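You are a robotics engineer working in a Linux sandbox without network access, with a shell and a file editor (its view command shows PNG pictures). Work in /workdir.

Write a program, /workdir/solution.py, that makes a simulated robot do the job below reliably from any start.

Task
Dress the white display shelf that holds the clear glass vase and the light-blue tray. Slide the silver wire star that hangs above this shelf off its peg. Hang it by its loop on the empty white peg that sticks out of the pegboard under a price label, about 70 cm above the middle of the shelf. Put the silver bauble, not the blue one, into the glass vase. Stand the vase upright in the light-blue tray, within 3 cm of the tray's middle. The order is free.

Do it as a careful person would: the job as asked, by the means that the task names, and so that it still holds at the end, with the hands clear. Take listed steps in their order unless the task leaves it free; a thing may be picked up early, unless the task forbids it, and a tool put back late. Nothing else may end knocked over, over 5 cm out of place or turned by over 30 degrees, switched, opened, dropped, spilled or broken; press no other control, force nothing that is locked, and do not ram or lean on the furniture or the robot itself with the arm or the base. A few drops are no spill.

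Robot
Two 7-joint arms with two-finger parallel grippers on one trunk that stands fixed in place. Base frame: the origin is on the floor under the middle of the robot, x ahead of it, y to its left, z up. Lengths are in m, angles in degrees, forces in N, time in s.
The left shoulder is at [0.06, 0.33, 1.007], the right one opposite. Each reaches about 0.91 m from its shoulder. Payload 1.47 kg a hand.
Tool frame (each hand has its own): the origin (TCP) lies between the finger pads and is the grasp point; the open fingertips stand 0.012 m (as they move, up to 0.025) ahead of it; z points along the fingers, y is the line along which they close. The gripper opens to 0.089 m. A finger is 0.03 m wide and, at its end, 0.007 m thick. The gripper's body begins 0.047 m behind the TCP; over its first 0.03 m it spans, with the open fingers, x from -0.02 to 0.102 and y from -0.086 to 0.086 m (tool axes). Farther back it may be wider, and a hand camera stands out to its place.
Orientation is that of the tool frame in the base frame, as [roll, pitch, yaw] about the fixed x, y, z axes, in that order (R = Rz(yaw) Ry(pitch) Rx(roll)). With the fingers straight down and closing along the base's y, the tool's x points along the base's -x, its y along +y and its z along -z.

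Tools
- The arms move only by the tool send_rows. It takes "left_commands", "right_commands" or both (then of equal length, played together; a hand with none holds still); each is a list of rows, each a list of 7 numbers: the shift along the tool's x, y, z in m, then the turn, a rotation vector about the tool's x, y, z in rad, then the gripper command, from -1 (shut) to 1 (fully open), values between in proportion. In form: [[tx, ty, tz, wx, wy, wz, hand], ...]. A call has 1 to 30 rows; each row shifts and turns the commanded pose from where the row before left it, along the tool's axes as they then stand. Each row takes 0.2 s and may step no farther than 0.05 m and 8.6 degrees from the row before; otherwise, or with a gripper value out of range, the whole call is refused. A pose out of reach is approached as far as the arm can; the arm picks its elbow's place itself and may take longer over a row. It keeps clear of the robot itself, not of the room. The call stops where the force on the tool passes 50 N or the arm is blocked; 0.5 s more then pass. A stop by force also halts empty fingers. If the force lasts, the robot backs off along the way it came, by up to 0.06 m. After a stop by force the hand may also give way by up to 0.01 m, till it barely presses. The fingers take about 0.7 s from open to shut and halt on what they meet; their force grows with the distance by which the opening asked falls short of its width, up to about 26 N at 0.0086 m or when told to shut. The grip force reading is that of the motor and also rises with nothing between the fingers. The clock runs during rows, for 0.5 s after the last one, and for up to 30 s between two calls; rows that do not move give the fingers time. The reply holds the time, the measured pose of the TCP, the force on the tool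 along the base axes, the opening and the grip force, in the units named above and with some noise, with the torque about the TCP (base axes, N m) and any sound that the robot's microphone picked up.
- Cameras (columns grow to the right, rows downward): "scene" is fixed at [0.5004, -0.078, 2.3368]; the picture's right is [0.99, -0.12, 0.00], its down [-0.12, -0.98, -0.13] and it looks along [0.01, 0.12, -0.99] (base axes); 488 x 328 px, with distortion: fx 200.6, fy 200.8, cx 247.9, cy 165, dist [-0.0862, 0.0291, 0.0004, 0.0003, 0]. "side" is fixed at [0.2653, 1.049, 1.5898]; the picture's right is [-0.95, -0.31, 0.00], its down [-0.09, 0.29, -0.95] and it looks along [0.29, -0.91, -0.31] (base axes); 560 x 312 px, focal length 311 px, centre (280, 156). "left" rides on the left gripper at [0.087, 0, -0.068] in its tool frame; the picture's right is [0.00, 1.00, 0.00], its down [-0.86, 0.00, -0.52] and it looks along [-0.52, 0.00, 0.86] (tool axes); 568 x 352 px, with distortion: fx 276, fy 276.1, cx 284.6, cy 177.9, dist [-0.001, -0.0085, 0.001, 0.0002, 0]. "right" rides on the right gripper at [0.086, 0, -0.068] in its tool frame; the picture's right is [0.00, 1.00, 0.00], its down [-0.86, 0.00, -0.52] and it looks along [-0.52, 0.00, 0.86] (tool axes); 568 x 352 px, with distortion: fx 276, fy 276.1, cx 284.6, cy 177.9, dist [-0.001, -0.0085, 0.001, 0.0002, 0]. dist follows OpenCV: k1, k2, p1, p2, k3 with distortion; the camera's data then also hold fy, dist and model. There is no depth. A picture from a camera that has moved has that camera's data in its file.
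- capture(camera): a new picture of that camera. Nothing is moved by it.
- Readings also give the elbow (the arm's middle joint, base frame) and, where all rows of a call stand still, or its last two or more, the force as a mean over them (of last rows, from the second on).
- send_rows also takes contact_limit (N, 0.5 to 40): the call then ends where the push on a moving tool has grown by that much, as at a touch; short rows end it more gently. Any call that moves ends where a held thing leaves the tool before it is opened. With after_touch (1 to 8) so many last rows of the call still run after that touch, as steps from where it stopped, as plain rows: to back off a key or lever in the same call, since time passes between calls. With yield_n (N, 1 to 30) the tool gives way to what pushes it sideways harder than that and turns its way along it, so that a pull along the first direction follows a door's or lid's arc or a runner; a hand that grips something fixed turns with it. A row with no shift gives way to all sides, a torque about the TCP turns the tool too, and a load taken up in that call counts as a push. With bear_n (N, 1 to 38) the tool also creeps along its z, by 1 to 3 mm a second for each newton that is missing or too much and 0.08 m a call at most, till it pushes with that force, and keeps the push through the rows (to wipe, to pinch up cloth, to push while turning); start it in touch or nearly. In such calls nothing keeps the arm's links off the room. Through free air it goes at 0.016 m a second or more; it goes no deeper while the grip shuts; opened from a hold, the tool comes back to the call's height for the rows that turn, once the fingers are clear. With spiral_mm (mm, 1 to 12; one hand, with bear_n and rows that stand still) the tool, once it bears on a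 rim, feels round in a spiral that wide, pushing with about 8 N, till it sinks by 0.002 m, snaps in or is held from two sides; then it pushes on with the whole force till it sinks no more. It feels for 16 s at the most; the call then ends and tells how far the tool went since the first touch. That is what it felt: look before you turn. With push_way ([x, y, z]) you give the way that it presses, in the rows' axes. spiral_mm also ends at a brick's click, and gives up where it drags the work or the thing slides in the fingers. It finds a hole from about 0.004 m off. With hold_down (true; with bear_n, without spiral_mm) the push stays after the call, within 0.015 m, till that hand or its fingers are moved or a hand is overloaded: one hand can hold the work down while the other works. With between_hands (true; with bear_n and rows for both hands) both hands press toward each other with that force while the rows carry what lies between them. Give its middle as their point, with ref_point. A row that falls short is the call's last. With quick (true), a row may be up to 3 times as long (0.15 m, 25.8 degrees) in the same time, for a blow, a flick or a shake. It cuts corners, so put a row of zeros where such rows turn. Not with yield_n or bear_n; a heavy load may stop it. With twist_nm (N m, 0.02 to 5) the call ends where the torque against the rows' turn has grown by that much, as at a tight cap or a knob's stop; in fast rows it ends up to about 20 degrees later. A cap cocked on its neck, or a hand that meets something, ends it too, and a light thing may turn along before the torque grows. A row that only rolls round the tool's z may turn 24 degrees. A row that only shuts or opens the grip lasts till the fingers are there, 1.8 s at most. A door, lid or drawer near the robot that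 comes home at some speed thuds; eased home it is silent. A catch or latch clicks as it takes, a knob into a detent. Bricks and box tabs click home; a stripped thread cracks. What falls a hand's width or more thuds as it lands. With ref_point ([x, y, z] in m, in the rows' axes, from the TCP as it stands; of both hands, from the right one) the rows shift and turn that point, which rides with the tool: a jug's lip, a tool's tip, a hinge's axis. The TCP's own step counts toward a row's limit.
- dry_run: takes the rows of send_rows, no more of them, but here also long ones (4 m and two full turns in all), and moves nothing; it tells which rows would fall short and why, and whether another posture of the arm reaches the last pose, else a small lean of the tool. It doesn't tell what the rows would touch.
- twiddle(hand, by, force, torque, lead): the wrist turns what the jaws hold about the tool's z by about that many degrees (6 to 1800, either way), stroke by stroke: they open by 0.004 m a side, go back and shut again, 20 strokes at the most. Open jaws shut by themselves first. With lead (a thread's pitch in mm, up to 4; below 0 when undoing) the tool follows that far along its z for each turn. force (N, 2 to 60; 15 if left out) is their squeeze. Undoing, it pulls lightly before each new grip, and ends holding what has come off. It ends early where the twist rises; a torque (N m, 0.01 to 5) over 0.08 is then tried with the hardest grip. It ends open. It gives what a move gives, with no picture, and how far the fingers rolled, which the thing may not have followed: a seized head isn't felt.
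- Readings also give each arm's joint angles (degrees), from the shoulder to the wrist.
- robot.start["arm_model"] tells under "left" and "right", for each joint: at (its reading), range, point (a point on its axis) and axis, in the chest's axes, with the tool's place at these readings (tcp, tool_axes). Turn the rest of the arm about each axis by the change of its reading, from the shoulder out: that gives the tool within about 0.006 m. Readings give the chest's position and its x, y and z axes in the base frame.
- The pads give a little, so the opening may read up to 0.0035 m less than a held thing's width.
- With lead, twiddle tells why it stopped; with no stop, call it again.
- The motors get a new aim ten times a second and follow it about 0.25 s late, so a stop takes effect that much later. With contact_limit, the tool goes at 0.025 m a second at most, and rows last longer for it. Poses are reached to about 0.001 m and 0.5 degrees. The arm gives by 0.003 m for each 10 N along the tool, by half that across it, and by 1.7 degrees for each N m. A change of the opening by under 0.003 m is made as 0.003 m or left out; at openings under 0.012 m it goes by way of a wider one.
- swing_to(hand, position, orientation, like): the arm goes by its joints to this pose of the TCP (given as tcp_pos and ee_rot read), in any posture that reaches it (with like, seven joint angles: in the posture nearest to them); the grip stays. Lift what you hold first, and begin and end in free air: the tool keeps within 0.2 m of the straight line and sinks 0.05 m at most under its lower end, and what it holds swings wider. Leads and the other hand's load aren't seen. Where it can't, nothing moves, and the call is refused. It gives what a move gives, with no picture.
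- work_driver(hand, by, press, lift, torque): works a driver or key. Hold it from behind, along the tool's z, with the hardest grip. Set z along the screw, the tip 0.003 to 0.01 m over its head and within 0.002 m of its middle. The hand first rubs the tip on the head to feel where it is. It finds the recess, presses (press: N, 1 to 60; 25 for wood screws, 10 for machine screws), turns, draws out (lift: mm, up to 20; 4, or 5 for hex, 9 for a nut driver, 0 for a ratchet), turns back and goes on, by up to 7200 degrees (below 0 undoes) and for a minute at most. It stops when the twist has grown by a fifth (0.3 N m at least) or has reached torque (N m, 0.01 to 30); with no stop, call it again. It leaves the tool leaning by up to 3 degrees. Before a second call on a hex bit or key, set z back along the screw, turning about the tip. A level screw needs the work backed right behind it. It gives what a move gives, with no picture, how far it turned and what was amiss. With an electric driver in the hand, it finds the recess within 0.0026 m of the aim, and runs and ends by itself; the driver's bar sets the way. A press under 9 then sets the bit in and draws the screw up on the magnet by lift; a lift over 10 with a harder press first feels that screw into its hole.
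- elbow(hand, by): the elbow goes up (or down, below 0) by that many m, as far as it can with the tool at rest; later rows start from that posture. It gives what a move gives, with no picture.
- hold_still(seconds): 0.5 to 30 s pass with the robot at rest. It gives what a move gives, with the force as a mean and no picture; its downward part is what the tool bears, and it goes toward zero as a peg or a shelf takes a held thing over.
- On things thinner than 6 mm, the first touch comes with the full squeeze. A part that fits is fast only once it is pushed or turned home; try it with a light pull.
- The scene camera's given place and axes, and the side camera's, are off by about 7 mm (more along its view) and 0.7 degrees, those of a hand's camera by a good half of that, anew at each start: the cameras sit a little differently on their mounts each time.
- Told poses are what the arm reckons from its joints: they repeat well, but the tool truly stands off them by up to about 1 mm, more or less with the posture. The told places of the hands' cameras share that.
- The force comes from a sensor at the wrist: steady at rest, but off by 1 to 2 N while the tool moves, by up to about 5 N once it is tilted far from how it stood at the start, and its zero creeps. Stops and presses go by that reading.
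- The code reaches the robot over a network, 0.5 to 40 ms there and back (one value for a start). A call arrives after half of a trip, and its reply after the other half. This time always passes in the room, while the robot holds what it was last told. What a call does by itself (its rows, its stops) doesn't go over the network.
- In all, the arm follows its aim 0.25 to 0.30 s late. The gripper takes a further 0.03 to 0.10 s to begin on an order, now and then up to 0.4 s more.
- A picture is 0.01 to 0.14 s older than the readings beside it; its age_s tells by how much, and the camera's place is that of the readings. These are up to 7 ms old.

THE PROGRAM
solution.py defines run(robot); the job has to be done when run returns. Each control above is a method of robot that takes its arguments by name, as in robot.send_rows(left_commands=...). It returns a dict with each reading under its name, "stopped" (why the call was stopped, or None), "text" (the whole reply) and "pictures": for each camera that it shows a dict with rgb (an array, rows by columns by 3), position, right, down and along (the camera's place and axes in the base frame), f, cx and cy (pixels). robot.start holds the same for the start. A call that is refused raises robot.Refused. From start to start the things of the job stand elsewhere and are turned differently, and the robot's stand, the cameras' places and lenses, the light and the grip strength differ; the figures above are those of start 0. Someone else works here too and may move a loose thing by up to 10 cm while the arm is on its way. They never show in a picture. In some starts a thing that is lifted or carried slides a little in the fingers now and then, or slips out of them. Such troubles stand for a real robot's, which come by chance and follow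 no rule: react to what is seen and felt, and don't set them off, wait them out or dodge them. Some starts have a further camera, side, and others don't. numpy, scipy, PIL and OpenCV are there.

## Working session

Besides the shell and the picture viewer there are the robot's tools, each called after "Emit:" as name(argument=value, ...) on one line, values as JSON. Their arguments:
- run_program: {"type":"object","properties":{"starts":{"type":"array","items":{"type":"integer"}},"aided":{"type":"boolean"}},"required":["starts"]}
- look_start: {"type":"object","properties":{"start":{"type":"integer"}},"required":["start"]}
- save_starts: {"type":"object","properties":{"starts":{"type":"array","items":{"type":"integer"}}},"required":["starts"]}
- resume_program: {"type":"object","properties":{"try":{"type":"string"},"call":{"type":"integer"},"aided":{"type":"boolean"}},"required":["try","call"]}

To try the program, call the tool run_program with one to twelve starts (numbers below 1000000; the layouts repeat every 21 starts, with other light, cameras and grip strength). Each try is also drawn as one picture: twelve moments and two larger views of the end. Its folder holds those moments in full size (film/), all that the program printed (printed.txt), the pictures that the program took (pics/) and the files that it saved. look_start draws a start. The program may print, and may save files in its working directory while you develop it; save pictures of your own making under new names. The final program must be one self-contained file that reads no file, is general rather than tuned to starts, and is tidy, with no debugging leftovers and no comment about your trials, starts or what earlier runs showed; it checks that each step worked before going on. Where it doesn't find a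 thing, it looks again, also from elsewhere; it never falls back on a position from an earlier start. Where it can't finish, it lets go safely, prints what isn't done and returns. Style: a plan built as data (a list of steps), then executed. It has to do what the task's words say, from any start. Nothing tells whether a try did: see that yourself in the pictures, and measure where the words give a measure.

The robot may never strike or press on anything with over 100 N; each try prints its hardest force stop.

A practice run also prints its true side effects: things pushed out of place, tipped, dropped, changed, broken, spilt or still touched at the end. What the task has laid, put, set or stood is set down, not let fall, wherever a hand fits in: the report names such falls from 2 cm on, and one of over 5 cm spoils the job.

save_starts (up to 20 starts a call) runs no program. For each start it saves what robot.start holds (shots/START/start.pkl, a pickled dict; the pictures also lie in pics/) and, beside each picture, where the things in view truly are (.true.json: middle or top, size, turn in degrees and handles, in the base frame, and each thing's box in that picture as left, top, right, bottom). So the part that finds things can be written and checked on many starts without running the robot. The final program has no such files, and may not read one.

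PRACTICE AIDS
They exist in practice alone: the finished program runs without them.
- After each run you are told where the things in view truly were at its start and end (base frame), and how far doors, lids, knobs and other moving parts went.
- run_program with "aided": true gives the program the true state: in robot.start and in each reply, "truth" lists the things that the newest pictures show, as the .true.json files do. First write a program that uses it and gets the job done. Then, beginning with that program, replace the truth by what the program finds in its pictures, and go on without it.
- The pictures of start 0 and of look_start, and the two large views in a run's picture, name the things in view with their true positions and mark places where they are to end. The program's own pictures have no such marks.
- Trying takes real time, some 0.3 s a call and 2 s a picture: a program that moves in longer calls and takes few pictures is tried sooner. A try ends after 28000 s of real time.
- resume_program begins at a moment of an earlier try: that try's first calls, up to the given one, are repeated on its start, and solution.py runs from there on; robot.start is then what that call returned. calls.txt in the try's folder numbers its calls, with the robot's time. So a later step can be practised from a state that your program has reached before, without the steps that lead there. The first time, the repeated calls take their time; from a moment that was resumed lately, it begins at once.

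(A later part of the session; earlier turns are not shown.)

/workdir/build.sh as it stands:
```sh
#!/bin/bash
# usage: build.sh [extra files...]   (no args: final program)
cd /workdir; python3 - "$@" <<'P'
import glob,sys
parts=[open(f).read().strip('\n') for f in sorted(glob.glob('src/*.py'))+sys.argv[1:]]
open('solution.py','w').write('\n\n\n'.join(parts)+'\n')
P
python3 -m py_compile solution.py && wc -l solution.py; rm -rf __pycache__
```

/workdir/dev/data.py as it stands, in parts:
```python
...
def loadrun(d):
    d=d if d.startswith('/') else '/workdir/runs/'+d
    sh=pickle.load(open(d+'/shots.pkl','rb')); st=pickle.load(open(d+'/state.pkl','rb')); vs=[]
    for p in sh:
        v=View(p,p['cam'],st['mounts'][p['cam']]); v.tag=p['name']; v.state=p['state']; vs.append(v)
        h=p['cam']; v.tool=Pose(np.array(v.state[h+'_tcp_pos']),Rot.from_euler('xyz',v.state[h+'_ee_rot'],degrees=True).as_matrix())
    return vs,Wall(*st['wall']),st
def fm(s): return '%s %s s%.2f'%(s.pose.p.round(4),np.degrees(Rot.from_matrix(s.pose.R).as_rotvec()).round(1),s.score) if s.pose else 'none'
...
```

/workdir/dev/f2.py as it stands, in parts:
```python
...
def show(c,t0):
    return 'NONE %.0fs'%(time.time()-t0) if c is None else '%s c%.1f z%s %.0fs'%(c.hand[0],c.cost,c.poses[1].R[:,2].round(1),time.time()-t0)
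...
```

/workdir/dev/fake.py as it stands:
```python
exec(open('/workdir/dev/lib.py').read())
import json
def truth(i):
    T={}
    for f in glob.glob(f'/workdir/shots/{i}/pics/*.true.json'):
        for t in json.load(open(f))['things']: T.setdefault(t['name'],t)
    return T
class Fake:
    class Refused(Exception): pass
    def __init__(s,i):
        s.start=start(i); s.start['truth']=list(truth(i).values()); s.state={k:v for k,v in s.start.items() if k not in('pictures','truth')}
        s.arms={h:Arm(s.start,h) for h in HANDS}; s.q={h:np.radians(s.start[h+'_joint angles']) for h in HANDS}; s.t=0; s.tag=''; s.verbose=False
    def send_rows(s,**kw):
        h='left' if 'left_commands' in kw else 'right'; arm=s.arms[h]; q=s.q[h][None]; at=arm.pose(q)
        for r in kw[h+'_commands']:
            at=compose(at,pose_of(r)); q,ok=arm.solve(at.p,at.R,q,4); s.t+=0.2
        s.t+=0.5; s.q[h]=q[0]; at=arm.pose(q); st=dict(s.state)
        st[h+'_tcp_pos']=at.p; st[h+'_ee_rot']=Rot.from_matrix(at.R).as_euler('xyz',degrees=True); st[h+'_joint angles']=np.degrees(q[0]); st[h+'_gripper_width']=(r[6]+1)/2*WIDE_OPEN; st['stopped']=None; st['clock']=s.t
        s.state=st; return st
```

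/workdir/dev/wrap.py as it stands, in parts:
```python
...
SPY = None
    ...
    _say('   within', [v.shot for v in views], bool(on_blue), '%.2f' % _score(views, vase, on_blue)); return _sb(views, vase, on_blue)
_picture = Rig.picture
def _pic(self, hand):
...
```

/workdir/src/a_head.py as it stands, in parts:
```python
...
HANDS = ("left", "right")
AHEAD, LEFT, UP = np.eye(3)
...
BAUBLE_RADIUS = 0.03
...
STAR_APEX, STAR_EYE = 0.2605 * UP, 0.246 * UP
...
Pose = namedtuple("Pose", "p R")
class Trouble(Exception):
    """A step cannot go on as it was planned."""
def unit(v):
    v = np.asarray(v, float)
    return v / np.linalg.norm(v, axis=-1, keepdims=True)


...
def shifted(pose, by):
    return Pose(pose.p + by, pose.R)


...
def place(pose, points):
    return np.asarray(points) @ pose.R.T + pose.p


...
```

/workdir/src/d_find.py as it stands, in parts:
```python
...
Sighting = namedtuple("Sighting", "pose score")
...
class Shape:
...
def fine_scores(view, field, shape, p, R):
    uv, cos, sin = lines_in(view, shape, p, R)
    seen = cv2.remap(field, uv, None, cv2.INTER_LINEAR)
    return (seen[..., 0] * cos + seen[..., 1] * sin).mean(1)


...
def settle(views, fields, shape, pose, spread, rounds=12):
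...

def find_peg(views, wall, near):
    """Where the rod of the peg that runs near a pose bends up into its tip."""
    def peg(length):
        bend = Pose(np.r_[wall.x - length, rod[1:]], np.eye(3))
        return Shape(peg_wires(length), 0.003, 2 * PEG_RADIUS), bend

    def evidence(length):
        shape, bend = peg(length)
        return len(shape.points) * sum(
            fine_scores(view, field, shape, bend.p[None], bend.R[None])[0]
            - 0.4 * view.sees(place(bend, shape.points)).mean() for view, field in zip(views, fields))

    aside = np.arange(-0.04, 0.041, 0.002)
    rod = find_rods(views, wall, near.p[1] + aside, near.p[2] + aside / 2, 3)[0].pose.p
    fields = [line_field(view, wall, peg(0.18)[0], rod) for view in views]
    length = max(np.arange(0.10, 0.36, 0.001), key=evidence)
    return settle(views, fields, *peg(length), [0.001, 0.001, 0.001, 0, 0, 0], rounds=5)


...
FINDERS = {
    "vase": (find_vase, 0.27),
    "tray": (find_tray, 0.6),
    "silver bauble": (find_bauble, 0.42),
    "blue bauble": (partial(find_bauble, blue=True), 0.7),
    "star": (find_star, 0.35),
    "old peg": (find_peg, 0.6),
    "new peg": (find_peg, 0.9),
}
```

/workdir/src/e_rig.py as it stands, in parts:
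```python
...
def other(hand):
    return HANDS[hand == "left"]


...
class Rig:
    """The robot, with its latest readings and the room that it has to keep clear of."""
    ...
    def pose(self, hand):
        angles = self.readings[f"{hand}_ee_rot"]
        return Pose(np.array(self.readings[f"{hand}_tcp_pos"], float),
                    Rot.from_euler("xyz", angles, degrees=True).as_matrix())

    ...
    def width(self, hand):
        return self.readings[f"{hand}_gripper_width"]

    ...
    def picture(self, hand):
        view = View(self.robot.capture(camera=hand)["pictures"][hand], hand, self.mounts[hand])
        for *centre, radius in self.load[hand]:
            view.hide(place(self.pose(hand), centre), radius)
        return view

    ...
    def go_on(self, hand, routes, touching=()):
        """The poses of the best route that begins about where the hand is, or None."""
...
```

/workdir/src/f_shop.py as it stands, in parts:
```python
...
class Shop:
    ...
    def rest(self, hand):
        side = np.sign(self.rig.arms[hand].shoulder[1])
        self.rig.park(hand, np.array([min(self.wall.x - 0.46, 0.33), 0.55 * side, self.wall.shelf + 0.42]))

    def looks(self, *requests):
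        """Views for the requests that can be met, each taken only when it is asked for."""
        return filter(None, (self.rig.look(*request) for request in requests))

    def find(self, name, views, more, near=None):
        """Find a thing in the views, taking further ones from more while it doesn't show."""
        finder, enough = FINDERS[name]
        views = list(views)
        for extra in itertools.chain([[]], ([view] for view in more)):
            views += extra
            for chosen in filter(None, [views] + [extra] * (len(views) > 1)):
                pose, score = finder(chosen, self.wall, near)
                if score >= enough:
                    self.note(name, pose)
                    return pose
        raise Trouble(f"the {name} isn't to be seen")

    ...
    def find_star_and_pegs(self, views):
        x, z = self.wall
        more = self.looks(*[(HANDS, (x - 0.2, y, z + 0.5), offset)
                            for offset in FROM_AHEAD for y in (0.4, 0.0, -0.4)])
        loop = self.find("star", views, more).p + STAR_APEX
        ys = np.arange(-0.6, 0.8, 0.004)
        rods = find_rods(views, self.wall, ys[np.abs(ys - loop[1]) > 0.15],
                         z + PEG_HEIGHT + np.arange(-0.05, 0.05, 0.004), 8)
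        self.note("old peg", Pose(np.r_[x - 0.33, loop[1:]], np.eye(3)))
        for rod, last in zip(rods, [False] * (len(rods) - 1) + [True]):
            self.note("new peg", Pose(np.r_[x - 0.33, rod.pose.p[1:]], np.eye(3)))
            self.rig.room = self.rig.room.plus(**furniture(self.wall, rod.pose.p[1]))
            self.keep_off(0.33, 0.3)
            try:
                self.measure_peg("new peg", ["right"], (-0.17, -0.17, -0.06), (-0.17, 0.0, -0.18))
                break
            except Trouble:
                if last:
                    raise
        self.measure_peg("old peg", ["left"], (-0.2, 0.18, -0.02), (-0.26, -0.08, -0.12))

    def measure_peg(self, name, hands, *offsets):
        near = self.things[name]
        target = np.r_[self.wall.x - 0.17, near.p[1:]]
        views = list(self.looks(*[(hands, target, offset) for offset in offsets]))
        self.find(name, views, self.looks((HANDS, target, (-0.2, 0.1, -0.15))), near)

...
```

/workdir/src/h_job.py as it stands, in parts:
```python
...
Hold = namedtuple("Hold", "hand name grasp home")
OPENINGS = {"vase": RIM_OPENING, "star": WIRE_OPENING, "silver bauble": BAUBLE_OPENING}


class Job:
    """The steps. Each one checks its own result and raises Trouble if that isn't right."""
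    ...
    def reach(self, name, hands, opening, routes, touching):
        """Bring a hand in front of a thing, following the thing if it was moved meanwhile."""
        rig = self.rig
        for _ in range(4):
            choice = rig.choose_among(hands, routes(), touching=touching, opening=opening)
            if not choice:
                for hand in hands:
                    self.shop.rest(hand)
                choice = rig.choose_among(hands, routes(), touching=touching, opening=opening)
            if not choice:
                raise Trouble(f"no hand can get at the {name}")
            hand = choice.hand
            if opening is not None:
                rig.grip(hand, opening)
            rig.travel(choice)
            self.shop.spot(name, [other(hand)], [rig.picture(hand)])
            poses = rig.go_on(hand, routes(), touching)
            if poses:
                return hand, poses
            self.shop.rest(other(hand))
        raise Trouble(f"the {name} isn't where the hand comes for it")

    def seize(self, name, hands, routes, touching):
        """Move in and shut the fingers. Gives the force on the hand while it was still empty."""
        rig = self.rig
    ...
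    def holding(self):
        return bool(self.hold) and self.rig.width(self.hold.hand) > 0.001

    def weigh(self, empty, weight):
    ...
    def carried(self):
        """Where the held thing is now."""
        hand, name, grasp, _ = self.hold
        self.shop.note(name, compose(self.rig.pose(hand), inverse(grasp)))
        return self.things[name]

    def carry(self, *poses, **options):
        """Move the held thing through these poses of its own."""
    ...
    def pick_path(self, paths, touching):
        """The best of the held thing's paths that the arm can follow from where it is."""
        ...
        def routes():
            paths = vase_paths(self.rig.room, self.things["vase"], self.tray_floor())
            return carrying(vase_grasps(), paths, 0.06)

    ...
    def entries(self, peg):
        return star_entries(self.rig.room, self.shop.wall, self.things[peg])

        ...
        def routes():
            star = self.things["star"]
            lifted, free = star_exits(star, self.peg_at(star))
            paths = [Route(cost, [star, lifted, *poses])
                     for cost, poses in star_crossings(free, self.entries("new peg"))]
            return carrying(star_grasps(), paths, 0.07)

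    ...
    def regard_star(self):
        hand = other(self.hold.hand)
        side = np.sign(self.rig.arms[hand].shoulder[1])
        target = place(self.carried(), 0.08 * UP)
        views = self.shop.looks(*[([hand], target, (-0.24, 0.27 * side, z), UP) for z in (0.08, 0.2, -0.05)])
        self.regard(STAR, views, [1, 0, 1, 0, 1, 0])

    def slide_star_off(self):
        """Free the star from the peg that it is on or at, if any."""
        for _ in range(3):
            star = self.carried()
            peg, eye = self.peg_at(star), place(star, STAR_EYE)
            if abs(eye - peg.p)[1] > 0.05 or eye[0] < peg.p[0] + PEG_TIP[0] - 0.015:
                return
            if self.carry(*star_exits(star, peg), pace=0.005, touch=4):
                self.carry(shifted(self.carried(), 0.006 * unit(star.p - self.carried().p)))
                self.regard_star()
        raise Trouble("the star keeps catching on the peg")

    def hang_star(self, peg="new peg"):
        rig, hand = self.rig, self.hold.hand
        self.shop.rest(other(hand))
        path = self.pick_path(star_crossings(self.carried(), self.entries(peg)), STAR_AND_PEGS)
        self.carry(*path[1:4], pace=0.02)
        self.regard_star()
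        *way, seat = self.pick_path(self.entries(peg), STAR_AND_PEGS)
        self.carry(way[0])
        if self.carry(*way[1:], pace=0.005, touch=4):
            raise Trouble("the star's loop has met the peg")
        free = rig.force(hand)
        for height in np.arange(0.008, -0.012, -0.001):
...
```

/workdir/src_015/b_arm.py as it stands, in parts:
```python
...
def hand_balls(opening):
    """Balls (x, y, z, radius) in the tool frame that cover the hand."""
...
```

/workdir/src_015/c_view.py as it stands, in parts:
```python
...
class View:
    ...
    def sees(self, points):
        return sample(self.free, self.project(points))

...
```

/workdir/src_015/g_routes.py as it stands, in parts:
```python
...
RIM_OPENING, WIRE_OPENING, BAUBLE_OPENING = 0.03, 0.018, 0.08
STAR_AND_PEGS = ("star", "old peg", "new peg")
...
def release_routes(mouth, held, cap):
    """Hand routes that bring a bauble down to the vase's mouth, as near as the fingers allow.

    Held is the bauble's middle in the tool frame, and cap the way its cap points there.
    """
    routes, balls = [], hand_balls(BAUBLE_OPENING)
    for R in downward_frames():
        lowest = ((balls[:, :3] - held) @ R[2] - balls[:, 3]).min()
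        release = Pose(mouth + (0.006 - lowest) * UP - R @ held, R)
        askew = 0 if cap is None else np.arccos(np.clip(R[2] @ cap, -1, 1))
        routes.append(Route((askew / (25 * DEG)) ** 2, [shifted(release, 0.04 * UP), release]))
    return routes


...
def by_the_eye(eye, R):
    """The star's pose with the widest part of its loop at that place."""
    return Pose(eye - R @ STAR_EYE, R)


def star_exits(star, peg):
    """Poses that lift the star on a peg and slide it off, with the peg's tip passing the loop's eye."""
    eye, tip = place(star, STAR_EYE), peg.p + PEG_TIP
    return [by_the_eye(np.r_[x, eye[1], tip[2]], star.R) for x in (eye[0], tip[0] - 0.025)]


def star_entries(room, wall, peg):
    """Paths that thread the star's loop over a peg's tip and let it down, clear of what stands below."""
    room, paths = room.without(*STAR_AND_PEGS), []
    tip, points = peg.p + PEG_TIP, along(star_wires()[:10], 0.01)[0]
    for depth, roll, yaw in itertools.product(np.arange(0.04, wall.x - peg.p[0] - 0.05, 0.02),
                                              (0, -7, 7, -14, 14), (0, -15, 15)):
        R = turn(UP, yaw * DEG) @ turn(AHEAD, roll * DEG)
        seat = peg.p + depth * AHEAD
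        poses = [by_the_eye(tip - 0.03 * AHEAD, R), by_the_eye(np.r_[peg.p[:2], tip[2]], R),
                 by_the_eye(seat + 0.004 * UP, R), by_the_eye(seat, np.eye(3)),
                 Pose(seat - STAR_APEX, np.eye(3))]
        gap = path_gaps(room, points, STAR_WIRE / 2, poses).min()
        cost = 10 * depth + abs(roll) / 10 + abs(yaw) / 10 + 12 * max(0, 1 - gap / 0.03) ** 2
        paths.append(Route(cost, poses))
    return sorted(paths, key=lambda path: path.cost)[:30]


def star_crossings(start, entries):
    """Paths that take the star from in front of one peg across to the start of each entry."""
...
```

View /workdir/v/a.png

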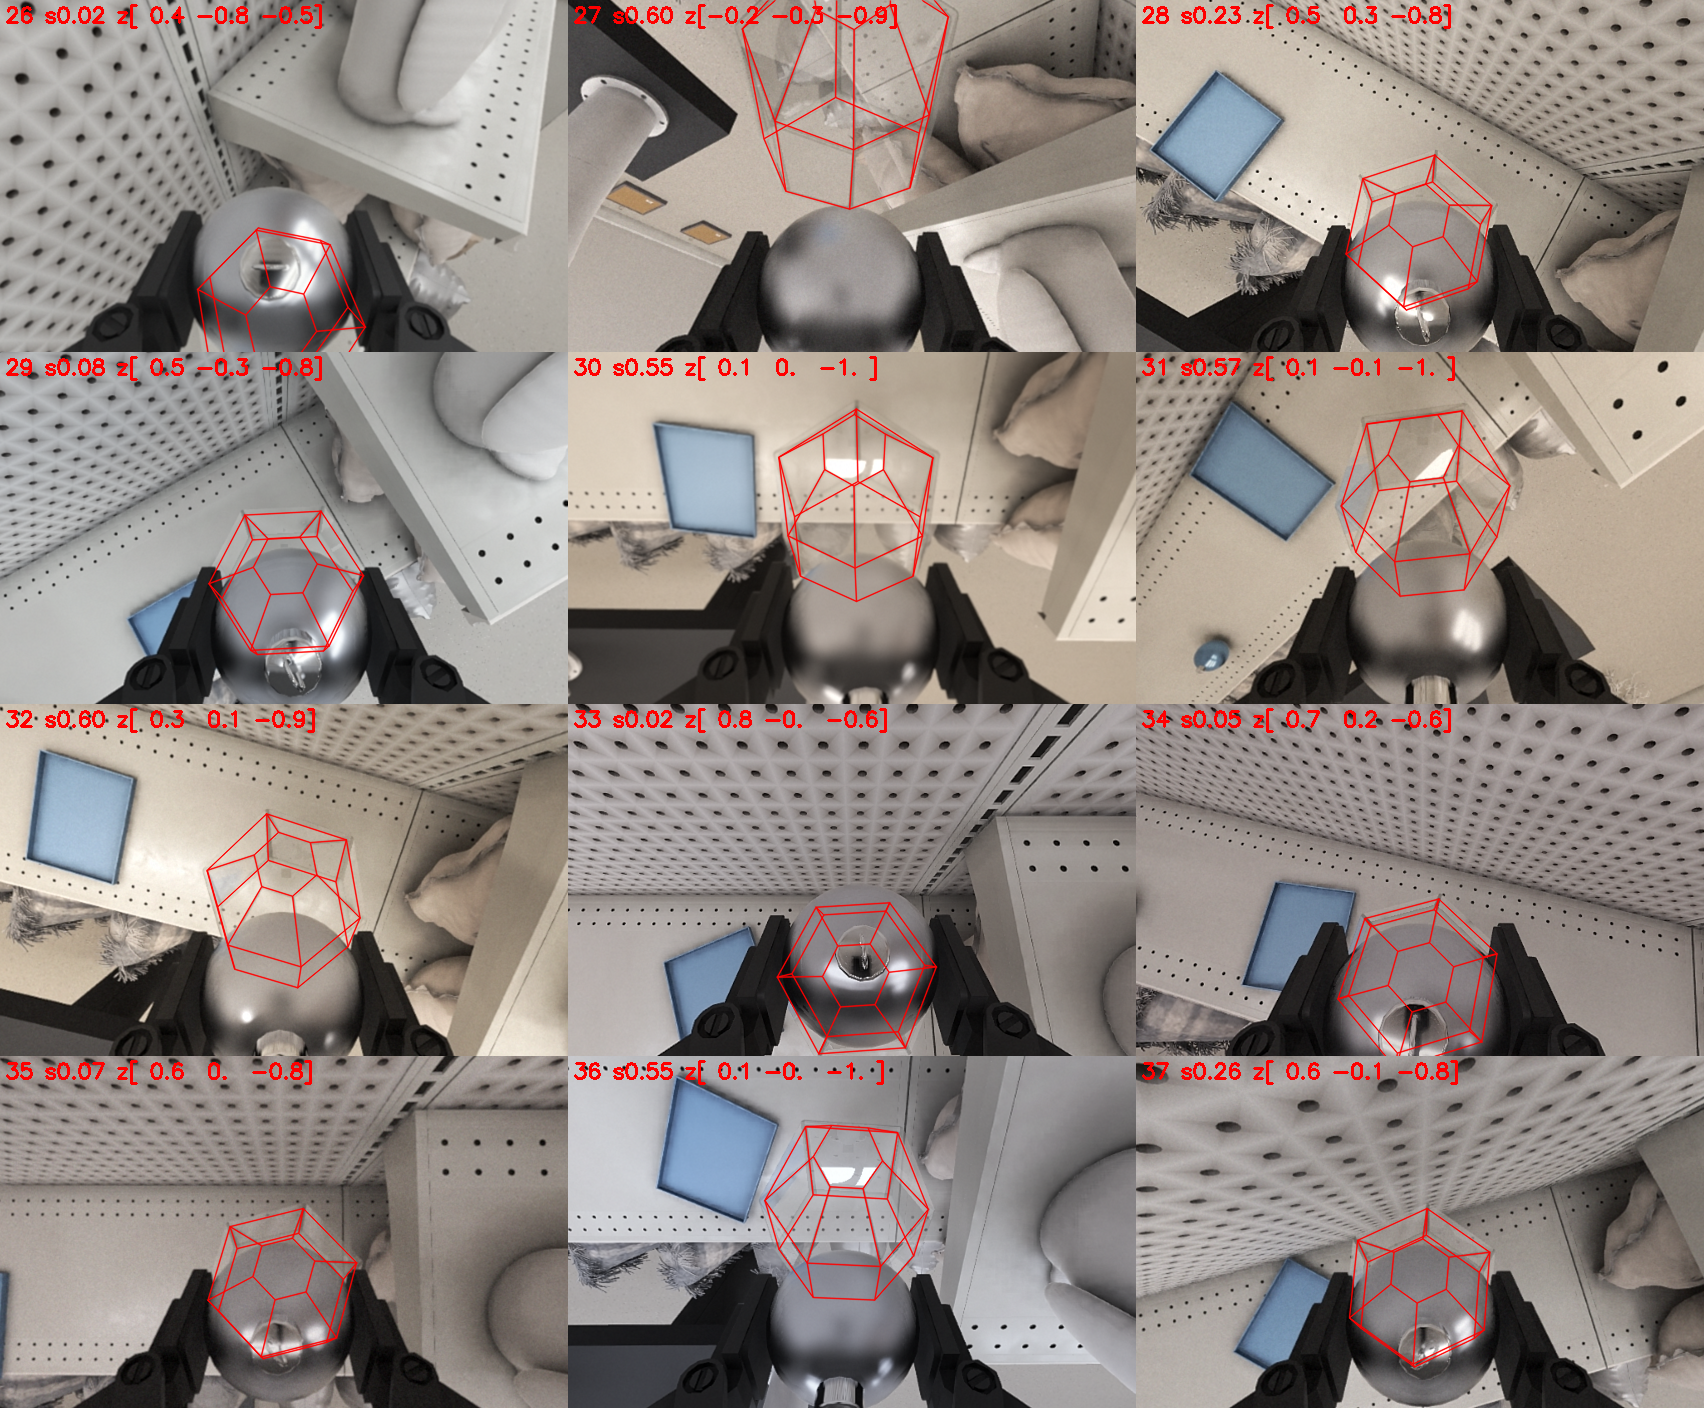

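```bash
cd /workdir; cat > dev/ed.py <<'E'
def sub(f,a,b):
    f='/workdir/'+f; s=open(f).read(); assert s.count(a)==1,(f,a,s.count(a)); open(f,'w').write(s.replace(a,b))
A,B,C,D,E_,F,G,H,I=['src/'+n+'.py' for n in 'a_head b_arm c_view d_find e_rig f_shop g_routes h_job i_plan'.split()]
E
python3 - <<'E'
exec(open('dev/ed.py').read())
sub(D,'''def find_peg(views, wall, near):
    """Where the rod of the peg that runs near a pose bends up into its tip."""
''','''def find_peg(views, wall, near, doubt):
    """Where the rod of the peg that runs near a pose bends up into its tip.

    One view doesn't fix a rod's place, so the score is that of the second clearest view.
    """
''')
sub(D,'''    def evidence(length):
        shape, bend = peg(length)
        return len(shape.points) * sum(
            fine_scores(view, field, shape, bend.p[None], bend.R[None])[0]
            - 0.4 * view.sees(place(bend, shape.points)).mean() for view, field in zip(views, fields))

    aside = np.arange(-0.04, 0.041, 0.002)
''','''    def shown(shape, bend):
        return np.array([(fine_scores(view, field, shape, bend.p[None], bend.R[None])[0],
                          view.sees(place(bend, shape.points)).mean())
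                         for view, field in zip(views, fields)]).T

    def evidence(length):
        shape, bend = peg(length)
        scores, seen = shown(shape, bend)
        return len(shape.points) * (scores - 0.4 * seen).sum()

    aside = np.arange(-doubt, doubt + 0.001, 0.002)
''')
sub(D,'''    length = max(np.arange(0.10, 0.36, 0.001), key=evidence)
    return settle(views, fields, *peg(length), [0.001, 0.001, 0.001, 0, 0, 0], rounds=5)
''','''    shape, bend = peg(max(np.arange(0.10, 0.36, 0.001), key=evidence))
    bend = settle(views, fields, shape, bend, [0.001, 0.001, 0.001, 0, 0, 0], rounds=5).pose
    return Sighting(bend, sorted([0.0, *shown(shape, bend)[0]])[-2])
''')
sub(D,'''    "old peg": (find_peg, 0.6),
    "new peg": (find_peg, 0.9),''','''    "old peg": (partial(find_peg, doubt=0.008), 0.6),
    "new peg": (partial(find_peg, doubt=0.04), 0.8),''')
sub(F,'''        """Find a thing in the views, taking further ones from more while it doesn't show."""''',
'''        """Find a thing in the views, taking further ones from more while it doesn't show.

        A faint sighting will do where it is just at the place that was expected.
        """''')
sub(F,'''                if score >= enough:
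''','''                expected = near and pose and np.linalg.norm(pose.p - near.p) < 0.004
                if score >= (enough / 2 if expected else enough):
''')
sub(F,'''                self.measure_peg("new peg", ["right"], (-0.17, -0.17, -0.06), (-0.17, 0.0, -0.18))
''','''                self.measure_peg("new peg", ["right"], (-0.17, -0.17, -0.06), (-0.17, 0.0, -0.18))
''')
sub(F,'''["left"], (-0.2, 0.18, -0.02), (-0.26, -0.08, -0.12))''','''["left"], (-0.26, 0.26, 0.03), (-0.3, -0.14, -0.16))''')
sub(F,'''        self.find(name, views, self.looks((HANDS, target, (-0.2, 0.1, -0.15))), near)''',
'''        more = self.looks(*[(HANDS, target, (-0.28, y, z)) for y, z in ((0.14, -0.15), (-0.22, 0.04))])
        self.find(name, views, more, near)''')
sub(G,'''    routes, balls = [], hand_balls(BAUBLE_OPENING)
''','''    routes, balls = [], np.vstack([hand_balls(2 * BAUBLE_RADIUS), hand_balls(BAUBLE_OPENING)])
''')
sub(G,'''by_the_eye(tip - 0.03 * AHEAD, R)''','''by_the_eye(tip - 0.045 * AHEAD, R)''')
sub(H,'''            poses = rig.go_on(hand, routes(), touching)
            if poses:
                return hand, poses
            self.shop.rest(other(hand))
''','''            self.shop.rest(other(hand))
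            poses = rig.go_on(hand, routes(), touching)
            if poses:
                return hand, poses
''')
sub(H,'''        return bool(self.hold) and self.rig.width(self.hold.hand) > 0.001
''','''        return bool(self.hold) and self.rig.width(self.hold.hand) > LEAST_WIDTHS[self.hold.name]
''')
sub(H,'''"silver bauble": BAUBLE_OPENING}
''','''"silver bauble": BAUBLE_OPENING}
LEAST_WIDTHS = {"vase": 0.001, "star": 0.001, "silver bauble": 0.045}
''')
sub(H,'''            if self.carry(*star_exits(star, peg), pace=0.005, touch=4):
                self.carry(shifted(self.carried(), 0.006 * unit(star.p - self.carried().p)))
                self.regard_star()
        raise Trouble("the star keeps catching on the peg")

    def hang_star(self, peg="new peg"):
        rig, hand = self.rig, self.hold.hand
        self.shop.rest(other(hand))
        path = self.pick_path(star_crossings(self.carried(), self.entries(peg)), STAR_AND_PEGS)
        self.carry(*path[1:4], pace=0.02)
        self.regard_star()
        *way, seat = self.pick_path(self.entries(peg), STAR_AND_PEGS)
        self.carry(way[0])
        if self.carry(*way[1:], pace=0.005, touch=4):
            raise Trouble("the star's loop has met the peg")
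''','''            if not self.ease_star(*star_exits(star, peg)):
                self.regard_star()
        raise Trouble("the star keeps catching on the peg")

    def bring_star_before(self, peg):
        """Take the star to the front of a peg. Gives the poses that thread it on from there."""
        self.shop.rest(other(self.hold.hand))
        path = self.pick_path(star_crossings(self.carried(), self.entries(peg)), STAR_AND_PEGS)
        if not self.ease_star(*path[1:4]):
            self.ease_star(shifted(self.carried(), -0.02 * AHEAD))
            raise Trouble("the star has met something on its way")
        return path[4:]

    def hang_star(self, peg="new peg"):
        rig, hand = self.rig, self.hold.hand
        self.bring_star_before(peg)
        self.regard_star()
        *way, seat = self.bring_star_before(peg)
        if not self.ease_star(*way):
            raise Trouble("the star's loop has met the peg")
''')
sub(H,'''    def slide_star_off(self):''','''    def ease_star(self, *poses):
        """Move the star gently through poses. At a touch, back off a little and give False."""
        start = self.carried()
        if not self.carry(*poses, pace=0.01, touch=3):
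            return True
        star = self.carried()
        back = start.p - star.p
        self.carry(shifted(star, back * 0.008 / max(np.linalg.norm(back), 0.008)))
        return False

    def slide_star_off(self):''')
sub('dev/wrap.py','''_picture = Rig.picture''','''_regard_star = Job.regard_star
def _rs(self):
    old = SPY.tag; SPY.tag = 'own'; self.rig.picture(self.hold.hand); SPY.finds.append(('grasp', [len(SPY.shots) - 1], tuple(self.hold.grasp), 0.0)); SPY.tag = old; _regard_star(self)
Job.regard_star = _rs
_picture = Rig.picture''')
E
./build.sh dev/wrap.py; cat > dev/w5.py <<'E'
exec(open('/workdir/dev/data.py').read())
for d in sorted(glob.glob('runs/016_start*'))[:6]:
    vs,wall,st=loadrun(d[5:]); f=[f for f in st['finds'] if f[0]=='old peg'][0]; star=[f for f in st['finds'] if f[0]=='star'][0][2][0]
    s=FINDERS['old peg'][0]([vs[i] for i in f[1]],wall,Pose(star+STAR_APEX,np.eye(3)))
    f=[f for f in st['finds'] if f[0]=='new peg'][0]; s2=FINDERS['new peg'][0]([vs[i] for i in f[1]],wall,Pose(f[2][0],np.eye(3)))
    print(d,fm(s),fm(s2))
E
python3 dev/w5.py; timeout 500 python3 dev/f2.py "range(21)" | cut -d'|' -f4 | paste - - -
```

```text
1853 solution.py
runs/016_start26 [0.489  0.4812 1.4832] [-0.  0.  0.] s0.86 [0.5797 0.0896 1.455 ] [ 0.  0. -0.] s1.30
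runs/016_start27 [0.4396 0.4347 1.4845] [-0.  0.  0.] s0.83 [0.528  0.0385 1.4543] [ 0. -0.  0.] s1.28
runs/016_start28 [0.4383 0.4356 1.4842] [-0. -0.  0.] s0.81 [0.5271 0.0402 1.4548] [0. 0. 0.] s1.31
runs/016_start29 [0.3883 0.4349 1.4843] [ 0. -0. -0.] s0.85 [0.4778 0.0391 1.456 ] [ 0. -0.  0.] s1.31
runs/016_start30 [0.4446 0.3854 1.4851] [0. 0. 0.] s0.75 [ 0.5307 -0.0141  1.4539] [-0.  0.  0.] s1.23
runs/016_start31 [0.3881 0.3351 1.4843] [-0. -0. -0.] s0.88 [ 0.4811 -0.0614  1.4532] [0. 0. 0.] s1.24
 star e1.3 l c3.7 z[1. 0. 0.] 3s cam -1	 star e0.6 l c3.2 z[1. 0. 0.] 3s cam -1	 star e0.4 l c3.3 z[1. 0. 0.] 3s cam -1
 star e1.3 l c3.8 z[1. 0. 0.] 4s cam -1	 star e1.7 l c6.9 z[1. 0. 0.] 5s cam +1	 star e1.7 l c4.8 z[1. 0. 0.] 3s cam +1
 star e2.4 l c6.4 z[1. 0. 0.] 3s cam +1	 star e1.1 l c5.1 z[1. 0. 0.] 3s cam +1	 star e0.4 l c5.2 z[1. 0. 0.] 5s cam +1
 star e2.0 l c5.1 z[1. 0. 0.] 3s cam -1	 star e0.4 l c4.3 z[1. 0. 0.] 3s cam -1	 star e2.2 l c5.3 z[1. 0. 0.] 3s cam -1
 star e0.4 l c2.8 z[1. 0. 0.] 2s cam +1	 star e1.9 l c4.4 z[1. 0. 0.] 3s cam -1	 star e1.5 l c5.6 z[1. 0. 0.] 3s cam +1
 star e0.4 l c3.9 z[1. 0. 0.] 3s cam -1	 star e2.3 l c4.8 z[1. 0. 0.] 2s cam -1	 star e0.4 l c3.1 z[1. 0. 0.] 3s cam -1
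 star e0.8 l c4.9 z[1. 0. 0.] 3s cam +1	 star e2.1 l c5.6 z[1. 0. 0.] 3s cam -1	 star e2.2 l c5.2 z[1. 0. 0.] 3s cam +1
```

Emit:
run_program(starts=[38,39,40,41,42,45,46,48,49,51,52,53])

```text
start 38: the program ran to its end; ended at 298 s after 126 calls; force stops 0; side effects: none; picture: runs/017_start38/film.png
truly, at the start (base frame, m): wire star middle [0.596, 0.434, 1.275], turned -90.0 degrees; picture peg top [0.69, 0.039, 1.458], turned -90.0 degrees; round bauble middle [0.637, 0.029, 0.797], turned 119.0 degrees; vase top [0.648, -0.402, 0.772], turned -17.0 degrees; faceted glass vase middle [0.648, -0.402, 0.904], turned -17.0 degrees; weighing tray floor top [0.633, -0.163, 0.762], turned -20.0 degrees; small glitter penguin middle [0.624, -0.613, 1.138], turned -60.0 degrees
truly, at the end (base frame, m): wire star middle [0.616, 0.039, 1.245], turned -90.0 degrees; picture peg top [0.69, 0.039, 1.458], turned -90.0 degrees; round bauble middle [0.621, -0.169, 0.81], turned 61.0 degrees; vase top [0.641, -0.162, 0.774], turned -27.0 degrees; faceted glass vase middle [0.641, -0.162, 0.906], turned -27.0 degrees; weighing tray floor top [0.633, -0.163, 0.762], turned -20.0 degrees; small glitter penguin middle [0.624, -0.613, 1.138], turned -60.0 degrees; small glitter penguin middle [0.691, -0.764, 1.138], turned -80.0 degrees
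calls 126 shots 29 clock 298.3 real 426 cpu 50

start 39: the program ran to its end; ended at 325 s after 128 calls; force stops 0; side effects: none; picture: runs/017_start39/film.png
truly, at the start (base frame, m): wire star middle [0.546, 0.434, 1.275], turned -90.0 degrees; picture peg top [0.64, 0.039, 1.458], turned -90.0 degrees; round bauble middle [0.618, 0.357, 0.797], turned -148.0 degrees; vase top [0.669, -0.243, 0.772], turned 28.0 degrees; faceted glass vase middle [0.669, -0.243, 0.904], turned 28.0 degrees; weighing tray floor top [0.521, 0.041, 0.762], turned -179.0 degrees; small glitter penguin middle [0.574, -0.613, 1.138], turned -60.0 degrees
truly, at the end (base frame, m): wire star middle [0.609, 0.039, 1.245], turned -90.0 degrees; picture peg top [0.64, 0.039, 1.458], turned -90.0 degrees; round bauble middle [0.532, 0.053, 0.799], turned 163.0 degrees; vase top [0.52, 0.041, 0.774], turned 27.0 degrees; faceted glass vase middle [0.52, 0.041, 0.906], turned 27.0 degrees; weighing tray floor top [0.521, 0.041, 0.762], turned -179.0 degrees; small glitter penguin middle [0.574, -0.613, 1.138], turned -60.0 degrees; small glitter penguin middle [0.641, -0.764, 1.138], turned -80.0 degrees
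calls 128 shots 30 clock 324.6 real 467 cpu 53

start 40: the program ran to its end; ended at 284 s after 116 calls; force stops 0; side effects: none; picture: runs/017_start40/film.png
truly, at the start (base frame, m): wire star middle [0.546, 0.384, 1.275], turned -90.0 degrees; picture peg top [0.64, -0.011, 1.458], turned -90.0 degrees; round bauble middle [0.625, 0.031, 0.797], turned 6.0 degrees; vase top [0.57, -0.448, 0.772], turned -162.0 degrees; faceted glass vase middle [0.57, -0.448, 0.904], turned -162.0 degrees; weighing tray floor top [0.577, -0.171, 0.762], turned -65.0 degrees; small glitter penguin middle [0.574, -0.663, 1.138], turned -60.0 degrees
truly, at the end (base frame, m): wire star middle [0.669, -0.011, 1.245], turned -90.0 degrees; picture peg top [0.64, -0.011, 1.458], turned -90.0 degrees; round bauble middle [0.572, -0.186, 0.808], turned -42.0 degrees; vase top [0.579, -0.169, 0.774], turned -163.0 degrees; faceted glass vase middle [0.579, -0.169, 0.906], turned -163.0 degrees; weighing tray floor top [0.577, -0.171, 0.762], turned -65.0 degrees; small glitter penguin middle [0.574, -0.663, 1.138], turned -60.0 degrees; small glitter penguin middle [0.641, -0.814, 1.138], turned -80.0 degrees
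calls 116 shots 28 clock 284.4 real 419 cpu 49

start 41: the program ran to its end; ended at 511 s after 175 calls; force stops 0; side effects: star on the floor; picture: runs/017_start41/film.png
truly, at the start (base frame, m): wire star middle [0.596, 0.484, 1.275], turned -90.0 degrees; picture peg top [0.69, 0.089, 1.458], turned -90.0 degrees; round bauble middle [0.755, 0.162, 0.797], turned -51.0 degrees; vase top [0.568, -0.269, 0.772], turned 145.0 degrees; faceted glass vase middle [0.568, -0.269, 0.904], turned 145.0 degrees; weighing tray floor top [0.575, -0.024, 0.762], turned 85.0 degrees; small glitter penguin middle [0.624, -0.563, 1.138], turned -60.0 degrees
truly, at the end (base frame, m): wire star middle [0.292, 1.002, 0.03], turned 64.0 degrees; picture peg top [0.69, 0.089, 1.458], turned -90.0 degrees; round bauble middle [0.579, -0.003, 0.81], turned -56.0 degrees; vase top [0.577, -0.026, 0.774], turned 146.0 degrees; faceted glass vase middle [0.577, -0.026, 0.906], turned 146.0 degrees; weighing tray floor top [0.575, -0.024, 0.762], turned 85.0 degrees; small glitter penguin middle [0.624, -0.563, 1.138], turned -60.0 degrees; small glitter penguin middle [0.691, -0.714, 1.138], turned -80.0 degrees
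Trouble: the star isn't to be seen in the hand.
Trouble: the star isn't to be seen in the hand.
Trouble: the star isn't to be seen in the hand.
Trouble: the star isn't to be seen in the hand.
Trouble: the star isn't to be seen.
Trouble: the star isn't to be seen.
Trouble: the star isn't to be seen.
Trouble: the star isn't to be seen.
Trouble: the star isn't to be seen.
Trouble: the star isn't to be seen.
Not done: hang the star on the empty peg.
calls 175 shots 57 clock 510.6 real 745 cpu 109

start 42: the program ran to its end; ended at 300 s after 120 calls; force stops 0; side effects: none; picture: runs/017_start42/film.png
truly, at the start (base frame, m): wire star middle [0.596, 0.384, 1.275], turned -90.0 degrees; picture peg top [0.69, -0.011, 1.458], turned -90.0 degrees; round bauble middle [0.59, 0.142, 0.797], turned 109.0 degrees; vase top [0.557, -0.455, 0.772], turned 169.0 degrees; faceted glass vase middle [0.557, -0.455, 0.904], turned 169.0 degrees; weighing tray floor top [0.599, -0.022, 0.762], turned 7.0 degrees
truly, at the end (base frame, m): wire star middle [0.679, -0.012, 1.245], turned -90.0 degrees; picture peg top [0.69, -0.011, 1.458], turned -90.0 degrees; round bauble middle [0.614, -0.008, 0.811], turned -7.0 degrees; vase top [0.599, -0.024, 0.774], turned 170.0 degrees; faceted glass vase middle [0.599, -0.024, 0.906], turned 170.0 degrees; weighing tray floor top [0.599, -0.022, 0.762], turned 7.0 degrees; small glitter penguin middle [0.624, -0.663, 1.138], turned -60.0 degrees; small glitter penguin middle [0.691, -0.814, 1.138], turned -80.0 degrees
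calls 120 shots 28 clock 299.6 real 439 cpu 52

start 45: the program ran to its end; ended at 354 s after 139 calls; force stops 0; side effects: none; picture: runs/017_start45/film.png
truly, at the start (base frame, m): wire star middle [0.596, 0.384, 1.275], turned -90.0 degrees; picture peg top [0.69, -0.011, 1.458], turned -90.0 degrees; round bauble middle [0.682, 0.332, 0.797], turned 168.0 degrees; vase top [0.554, -0.375, 0.772], turned 71.0 degrees; faceted glass vase middle [0.554, -0.375, 0.904], turned 71.0 degrees; weighing tray floor top [0.547, -0.097, 0.762], turned -176.0 degrees
truly, at the end (base frame, m): wire star middle [0.637, -0.011, 1.245], turned -90.0 degrees; picture peg top [0.69, -0.011, 1.458], turned -90.0 degrees; round bauble middle [0.537, -0.084, 0.799], turned -153.0 degrees; vase top [0.55, -0.094, 0.774], turned 71.0 degrees; faceted glass vase middle [0.55, -0.094, 0.906], turned 71.0 degrees; weighing tray floor top [0.547, -0.097, 0.762], turned -177.0 degrees; small glitter penguin middle [0.624, -0.663, 1.138], turned -60.0 degrees; small glitter penguin middle [0.691, -0.814, 1.138], turned -80.0 degrees
Trouble: no hand can get at the silver bauble.
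Trouble: the bauble lies on the shelf.
calls 139 shots 34 clock 353.5 real 519 cpu 69

start 46: the program ran to its end; ended at 353 s after 134 calls; force stops 0; side effects: none; picture: runs/017_start46/film.png
truly, at the start (base frame, m): wire star middle [0.496, 0.534, 1.275], turned -90.0 degrees; picture peg top [0.59, 0.139, 1.458], turned -90.0 degrees; round bauble middle [0.622, 0.054, 0.797], turned 144.0 degrees; vase top [0.558, -0.318, 0.772], turned 177.0 degrees; faceted glass vase middle [0.558, -0.318, 0.904], turned 177.0 degrees; weighing tray floor top [0.486, 0.087, 0.762], turned 91.0 degrees; small glitter penguin middle [0.524, -0.513, 1.138], turned -60.0 degrees; small glitter penguin middle [0.591, -0.664, 1.138], turned -80.0 degrees
truly, at the end (base frame, m): wire star middle [0.627, 0.139, 1.245], turned -92.0 degrees; picture peg top [0.59, 0.139, 1.458], turned -90.0 degrees; round bauble middle [0.502, 0.103, 0.81], turned 92.0 degrees; vase top [0.486, 0.088, 0.774], turned 177.0 degrees; faceted glass vase middle [0.486, 0.087, 0.906], turned 177.0 degrees; weighing tray floor top [0.486, 0.087, 0.762], turned 91.0 degrees; small glitter penguin middle [0.524, -0.513, 1.138], turned -60.0 degrees; small glitter penguin middle [0.591, -0.664, 1.138], turned -80.0 degrees; small glitter penguin middle [0.539, -0.84, 1.138], turned -87.0 degrees
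Trouble: the vase hasn't come up with the hand.
Trouble: the vase doesn't stand in the tray's middle.
calls 134 shots 36 clock 352.8 real 503 cpu 63

start 48: the program ran to its end; ended at 333 s after 137 calls; force stops 0; side effects: none; picture: runs/017_start48/film.png
truly, at the start (base frame, m): wire star middle [0.546, 0.434, 1.275], turned -90.0 degrees; picture peg top [0.64, 0.039, 1.458], turned -90.0 degrees; round bauble middle [0.703, -0.096, 0.797], turned -4.0 degrees; vase top [0.499, -0.36, 0.772], turned 63.0 degrees; faceted glass vase middle [0.499, -0.36, 0.904], turned 63.0 degrees; weighing tray floor top [0.531, -0.08, 0.762], turned -30.0 degrees; small glitter penguin middle [0.574, -0.613, 1.138], turned -60.0 degrees
truly, at the end (base frame, m): wire star middle [0.627, 0.04, 1.245], turned -94.0 degrees; picture peg top [0.64, 0.039, 1.458], turned -90.0 degrees; round bauble middle [0.551, -0.083, 0.811], turned -129.0 degrees; vase top [0.532, -0.077, 0.774], turned 62.0 degrees; faceted glass vase middle [0.532, -0.077, 0.906], turned 62.0 degrees; weighing tray floor top [0.531, -0.08, 0.762], turned -30.0 degrees; small glitter penguin middle [0.574, -0.613, 1.138], turned -60.0 degrees; small glitter penguin middle [0.641, -0.764, 1.138], turned -80.0 degrees
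Trouble: the star isn't to be seen in the hand.
Trouble: the star isn't to be seen in the hand.
calls 137 shots 37 clock 333.1 real 503 cpu 61

start 49: the program ran to its end; ended at 302 s after 123 calls; force stops 0; side effects: none; picture: runs/017_start49/film.png
truly, at the start (base frame, m): wire star middle [0.546, 0.434, 1.275], turned -90.0 degrees; picture peg top [0.64, 0.039, 1.458], turned -90.0 degrees; round bauble middle [0.61, 0.271, 0.797], turned 80.0 degrees; vase top [0.554, -0.289, 0.772], turned -102.0 degrees; faceted glass vase middle [0.554, -0.289, 0.904], turned -102.0 degrees; weighing tray floor top [0.503, 0.068, 0.762], turned 173.0 degrees; small glitter penguin middle [0.574, -0.613, 1.138], turned -60.0 degrees
truly, at the end (base frame, m): wire star middle [0.59, 0.038, 1.245], turned -90.0 degrees; picture peg top [0.64, 0.039, 1.458], turned -90.0 degrees; round bauble middle [0.524, 0.075, 0.809], turned 17.0 degrees; vase top [0.501, 0.068, 0.774], turned -105.0 degrees; faceted glass vase middle [0.501, 0.068, 0.906], turned -105.0 degrees; weighing tray floor top [0.503, 0.068, 0.762], turned 173.0 degrees; small glitter penguin middle [0.574, -0.613, 1.138], turned -60.0 degrees; small glitter penguin middle [0.641, -0.764, 1.138], turned -80.0 degrees
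calls 123 shots 28 clock 301.6 real 440 cpu 51

start 51: the program ran to its end; ended at 297 s after 125 calls; force stops 0; side effects: none; picture: runs/017_start51/film.png
truly, at the start (base frame, m): wire star middle [0.546, 0.384, 1.275], turned -90.0 degrees; picture peg top [0.64, -0.011, 1.458], turned -90.0 degrees; round bauble middle [0.541, 0.05, 0.797], turned 19.0 degrees; vase top [0.554, -0.375, 0.772], turned -179.0 degrees; faceted glass vase middle [0.554, -0.375, 0.904], turned -179.0 degrees; weighing tray floor top [0.5, -0.147, 0.762], turned 173.0 degrees; small glitter penguin middle [0.574, -0.663, 1.138], turned -60.0 degrees
truly, at the end (base frame, m): wire star middle [0.667, -0.011, 1.245], turned -90.0 degrees; picture peg top [0.64, -0.011, 1.458], turned -90.0 degrees; round bauble middle [0.482, -0.137, 0.81], turned 7.0 degrees; vase top [0.5, -0.147, 0.774], turned -179.0 degrees; faceted glass vase middle [0.5, -0.147, 0.906], turned -179.0 degrees; weighing tray floor top [0.5, -0.147, 0.762], turned 173.0 degrees; small glitter penguin middle [0.574, -0.663, 1.138], turned -60.0 degrees
calls 125 shots 28 clock 297.1 real 446 cpu 52

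start 52: the program ran to its end; ended at 273 s after 119 calls; force stops 0; side effects: none; picture: runs/017_start52/film.png
truly, at the start (base frame, m): wire star middle [0.496, 0.334, 1.275], turned -90.0 degrees; picture peg top [0.59, -0.061, 1.458], turned -90.0 degrees; round bauble middle [0.56, -0.113, 0.797], turned 85.0 degrees; vase top [0.462, -0.501, 0.772], turned -68.0 degrees; faceted glass vase middle [0.462, -0.501, 0.904], turned -68.0 degrees; weighing tray floor top [0.605, -0.295, 0.762], turned 2.0 degrees; small glitter penguin middle [0.524, -0.713, 1.138], turned -60.0 degrees
truly, at the end (base frame, m): wire star middle [0.518, -0.061, 1.245], turned -90.0 degrees; picture peg top [0.59, -0.061, 1.458], turned -90.0 degrees; round bauble middle [0.628, -0.293, 0.81], turned 41.0 degrees; vase top [0.606, -0.296, 0.774], turned -52.0 degrees; faceted glass vase middle [0.606, -0.296, 0.906], turned -52.0 degrees; weighing tray floor top [0.605, -0.295, 0.762], turned 2.0 degrees; small glitter penguin middle [0.524, -0.713, 1.138], turned -60.0 degrees
calls 119 shots 28 clock 272.5 real 406 cpu 46

start 53: the program ran to its end; ended at 301 s after 121 calls; force stops 0; side effects: none; picture: runs/017_start53/film.png
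truly, at the start (base frame, m): wire star middle [0.546, 0.384, 1.275], turned -90.0 degrees; picture peg top [0.64, -0.011, 1.458], turned -90.0 degrees; round bauble middle [0.558, 0.118, 0.797], turned 50.0 degrees; vase top [0.583, -0.378, 0.772], turned 87.0 degrees; faceted glass vase middle [0.583, -0.378, 0.904], turned 87.0 degrees; weighing tray floor top [0.568, -0.051, 0.762], turned 178.0 degrees; small glitter penguin middle [0.574, -0.663, 1.138], turned -60.0 degrees
truly, at the end (base frame, m): wire star middle [0.646, -0.011, 1.245], turned -90.0 degrees; picture peg top [0.64, -0.011, 1.458], turned -90.0 degrees; round bauble middle [0.587, -0.041, 0.81], turned -31.0 degrees; vase top [0.566, -0.05, 0.774], turned 87.0 degrees; faceted glass vase middle [0.566, -0.05, 0.906], turned 87.0 degrees; weighing tray floor top [0.568, -0.051, 0.762], turned 178.0 degrees; small glitter penguin middle [0.574, -0.663, 1.138], turned -60.0 degrees
calls 121 shots 28 clock 300.9 real 442 cpu 51
```

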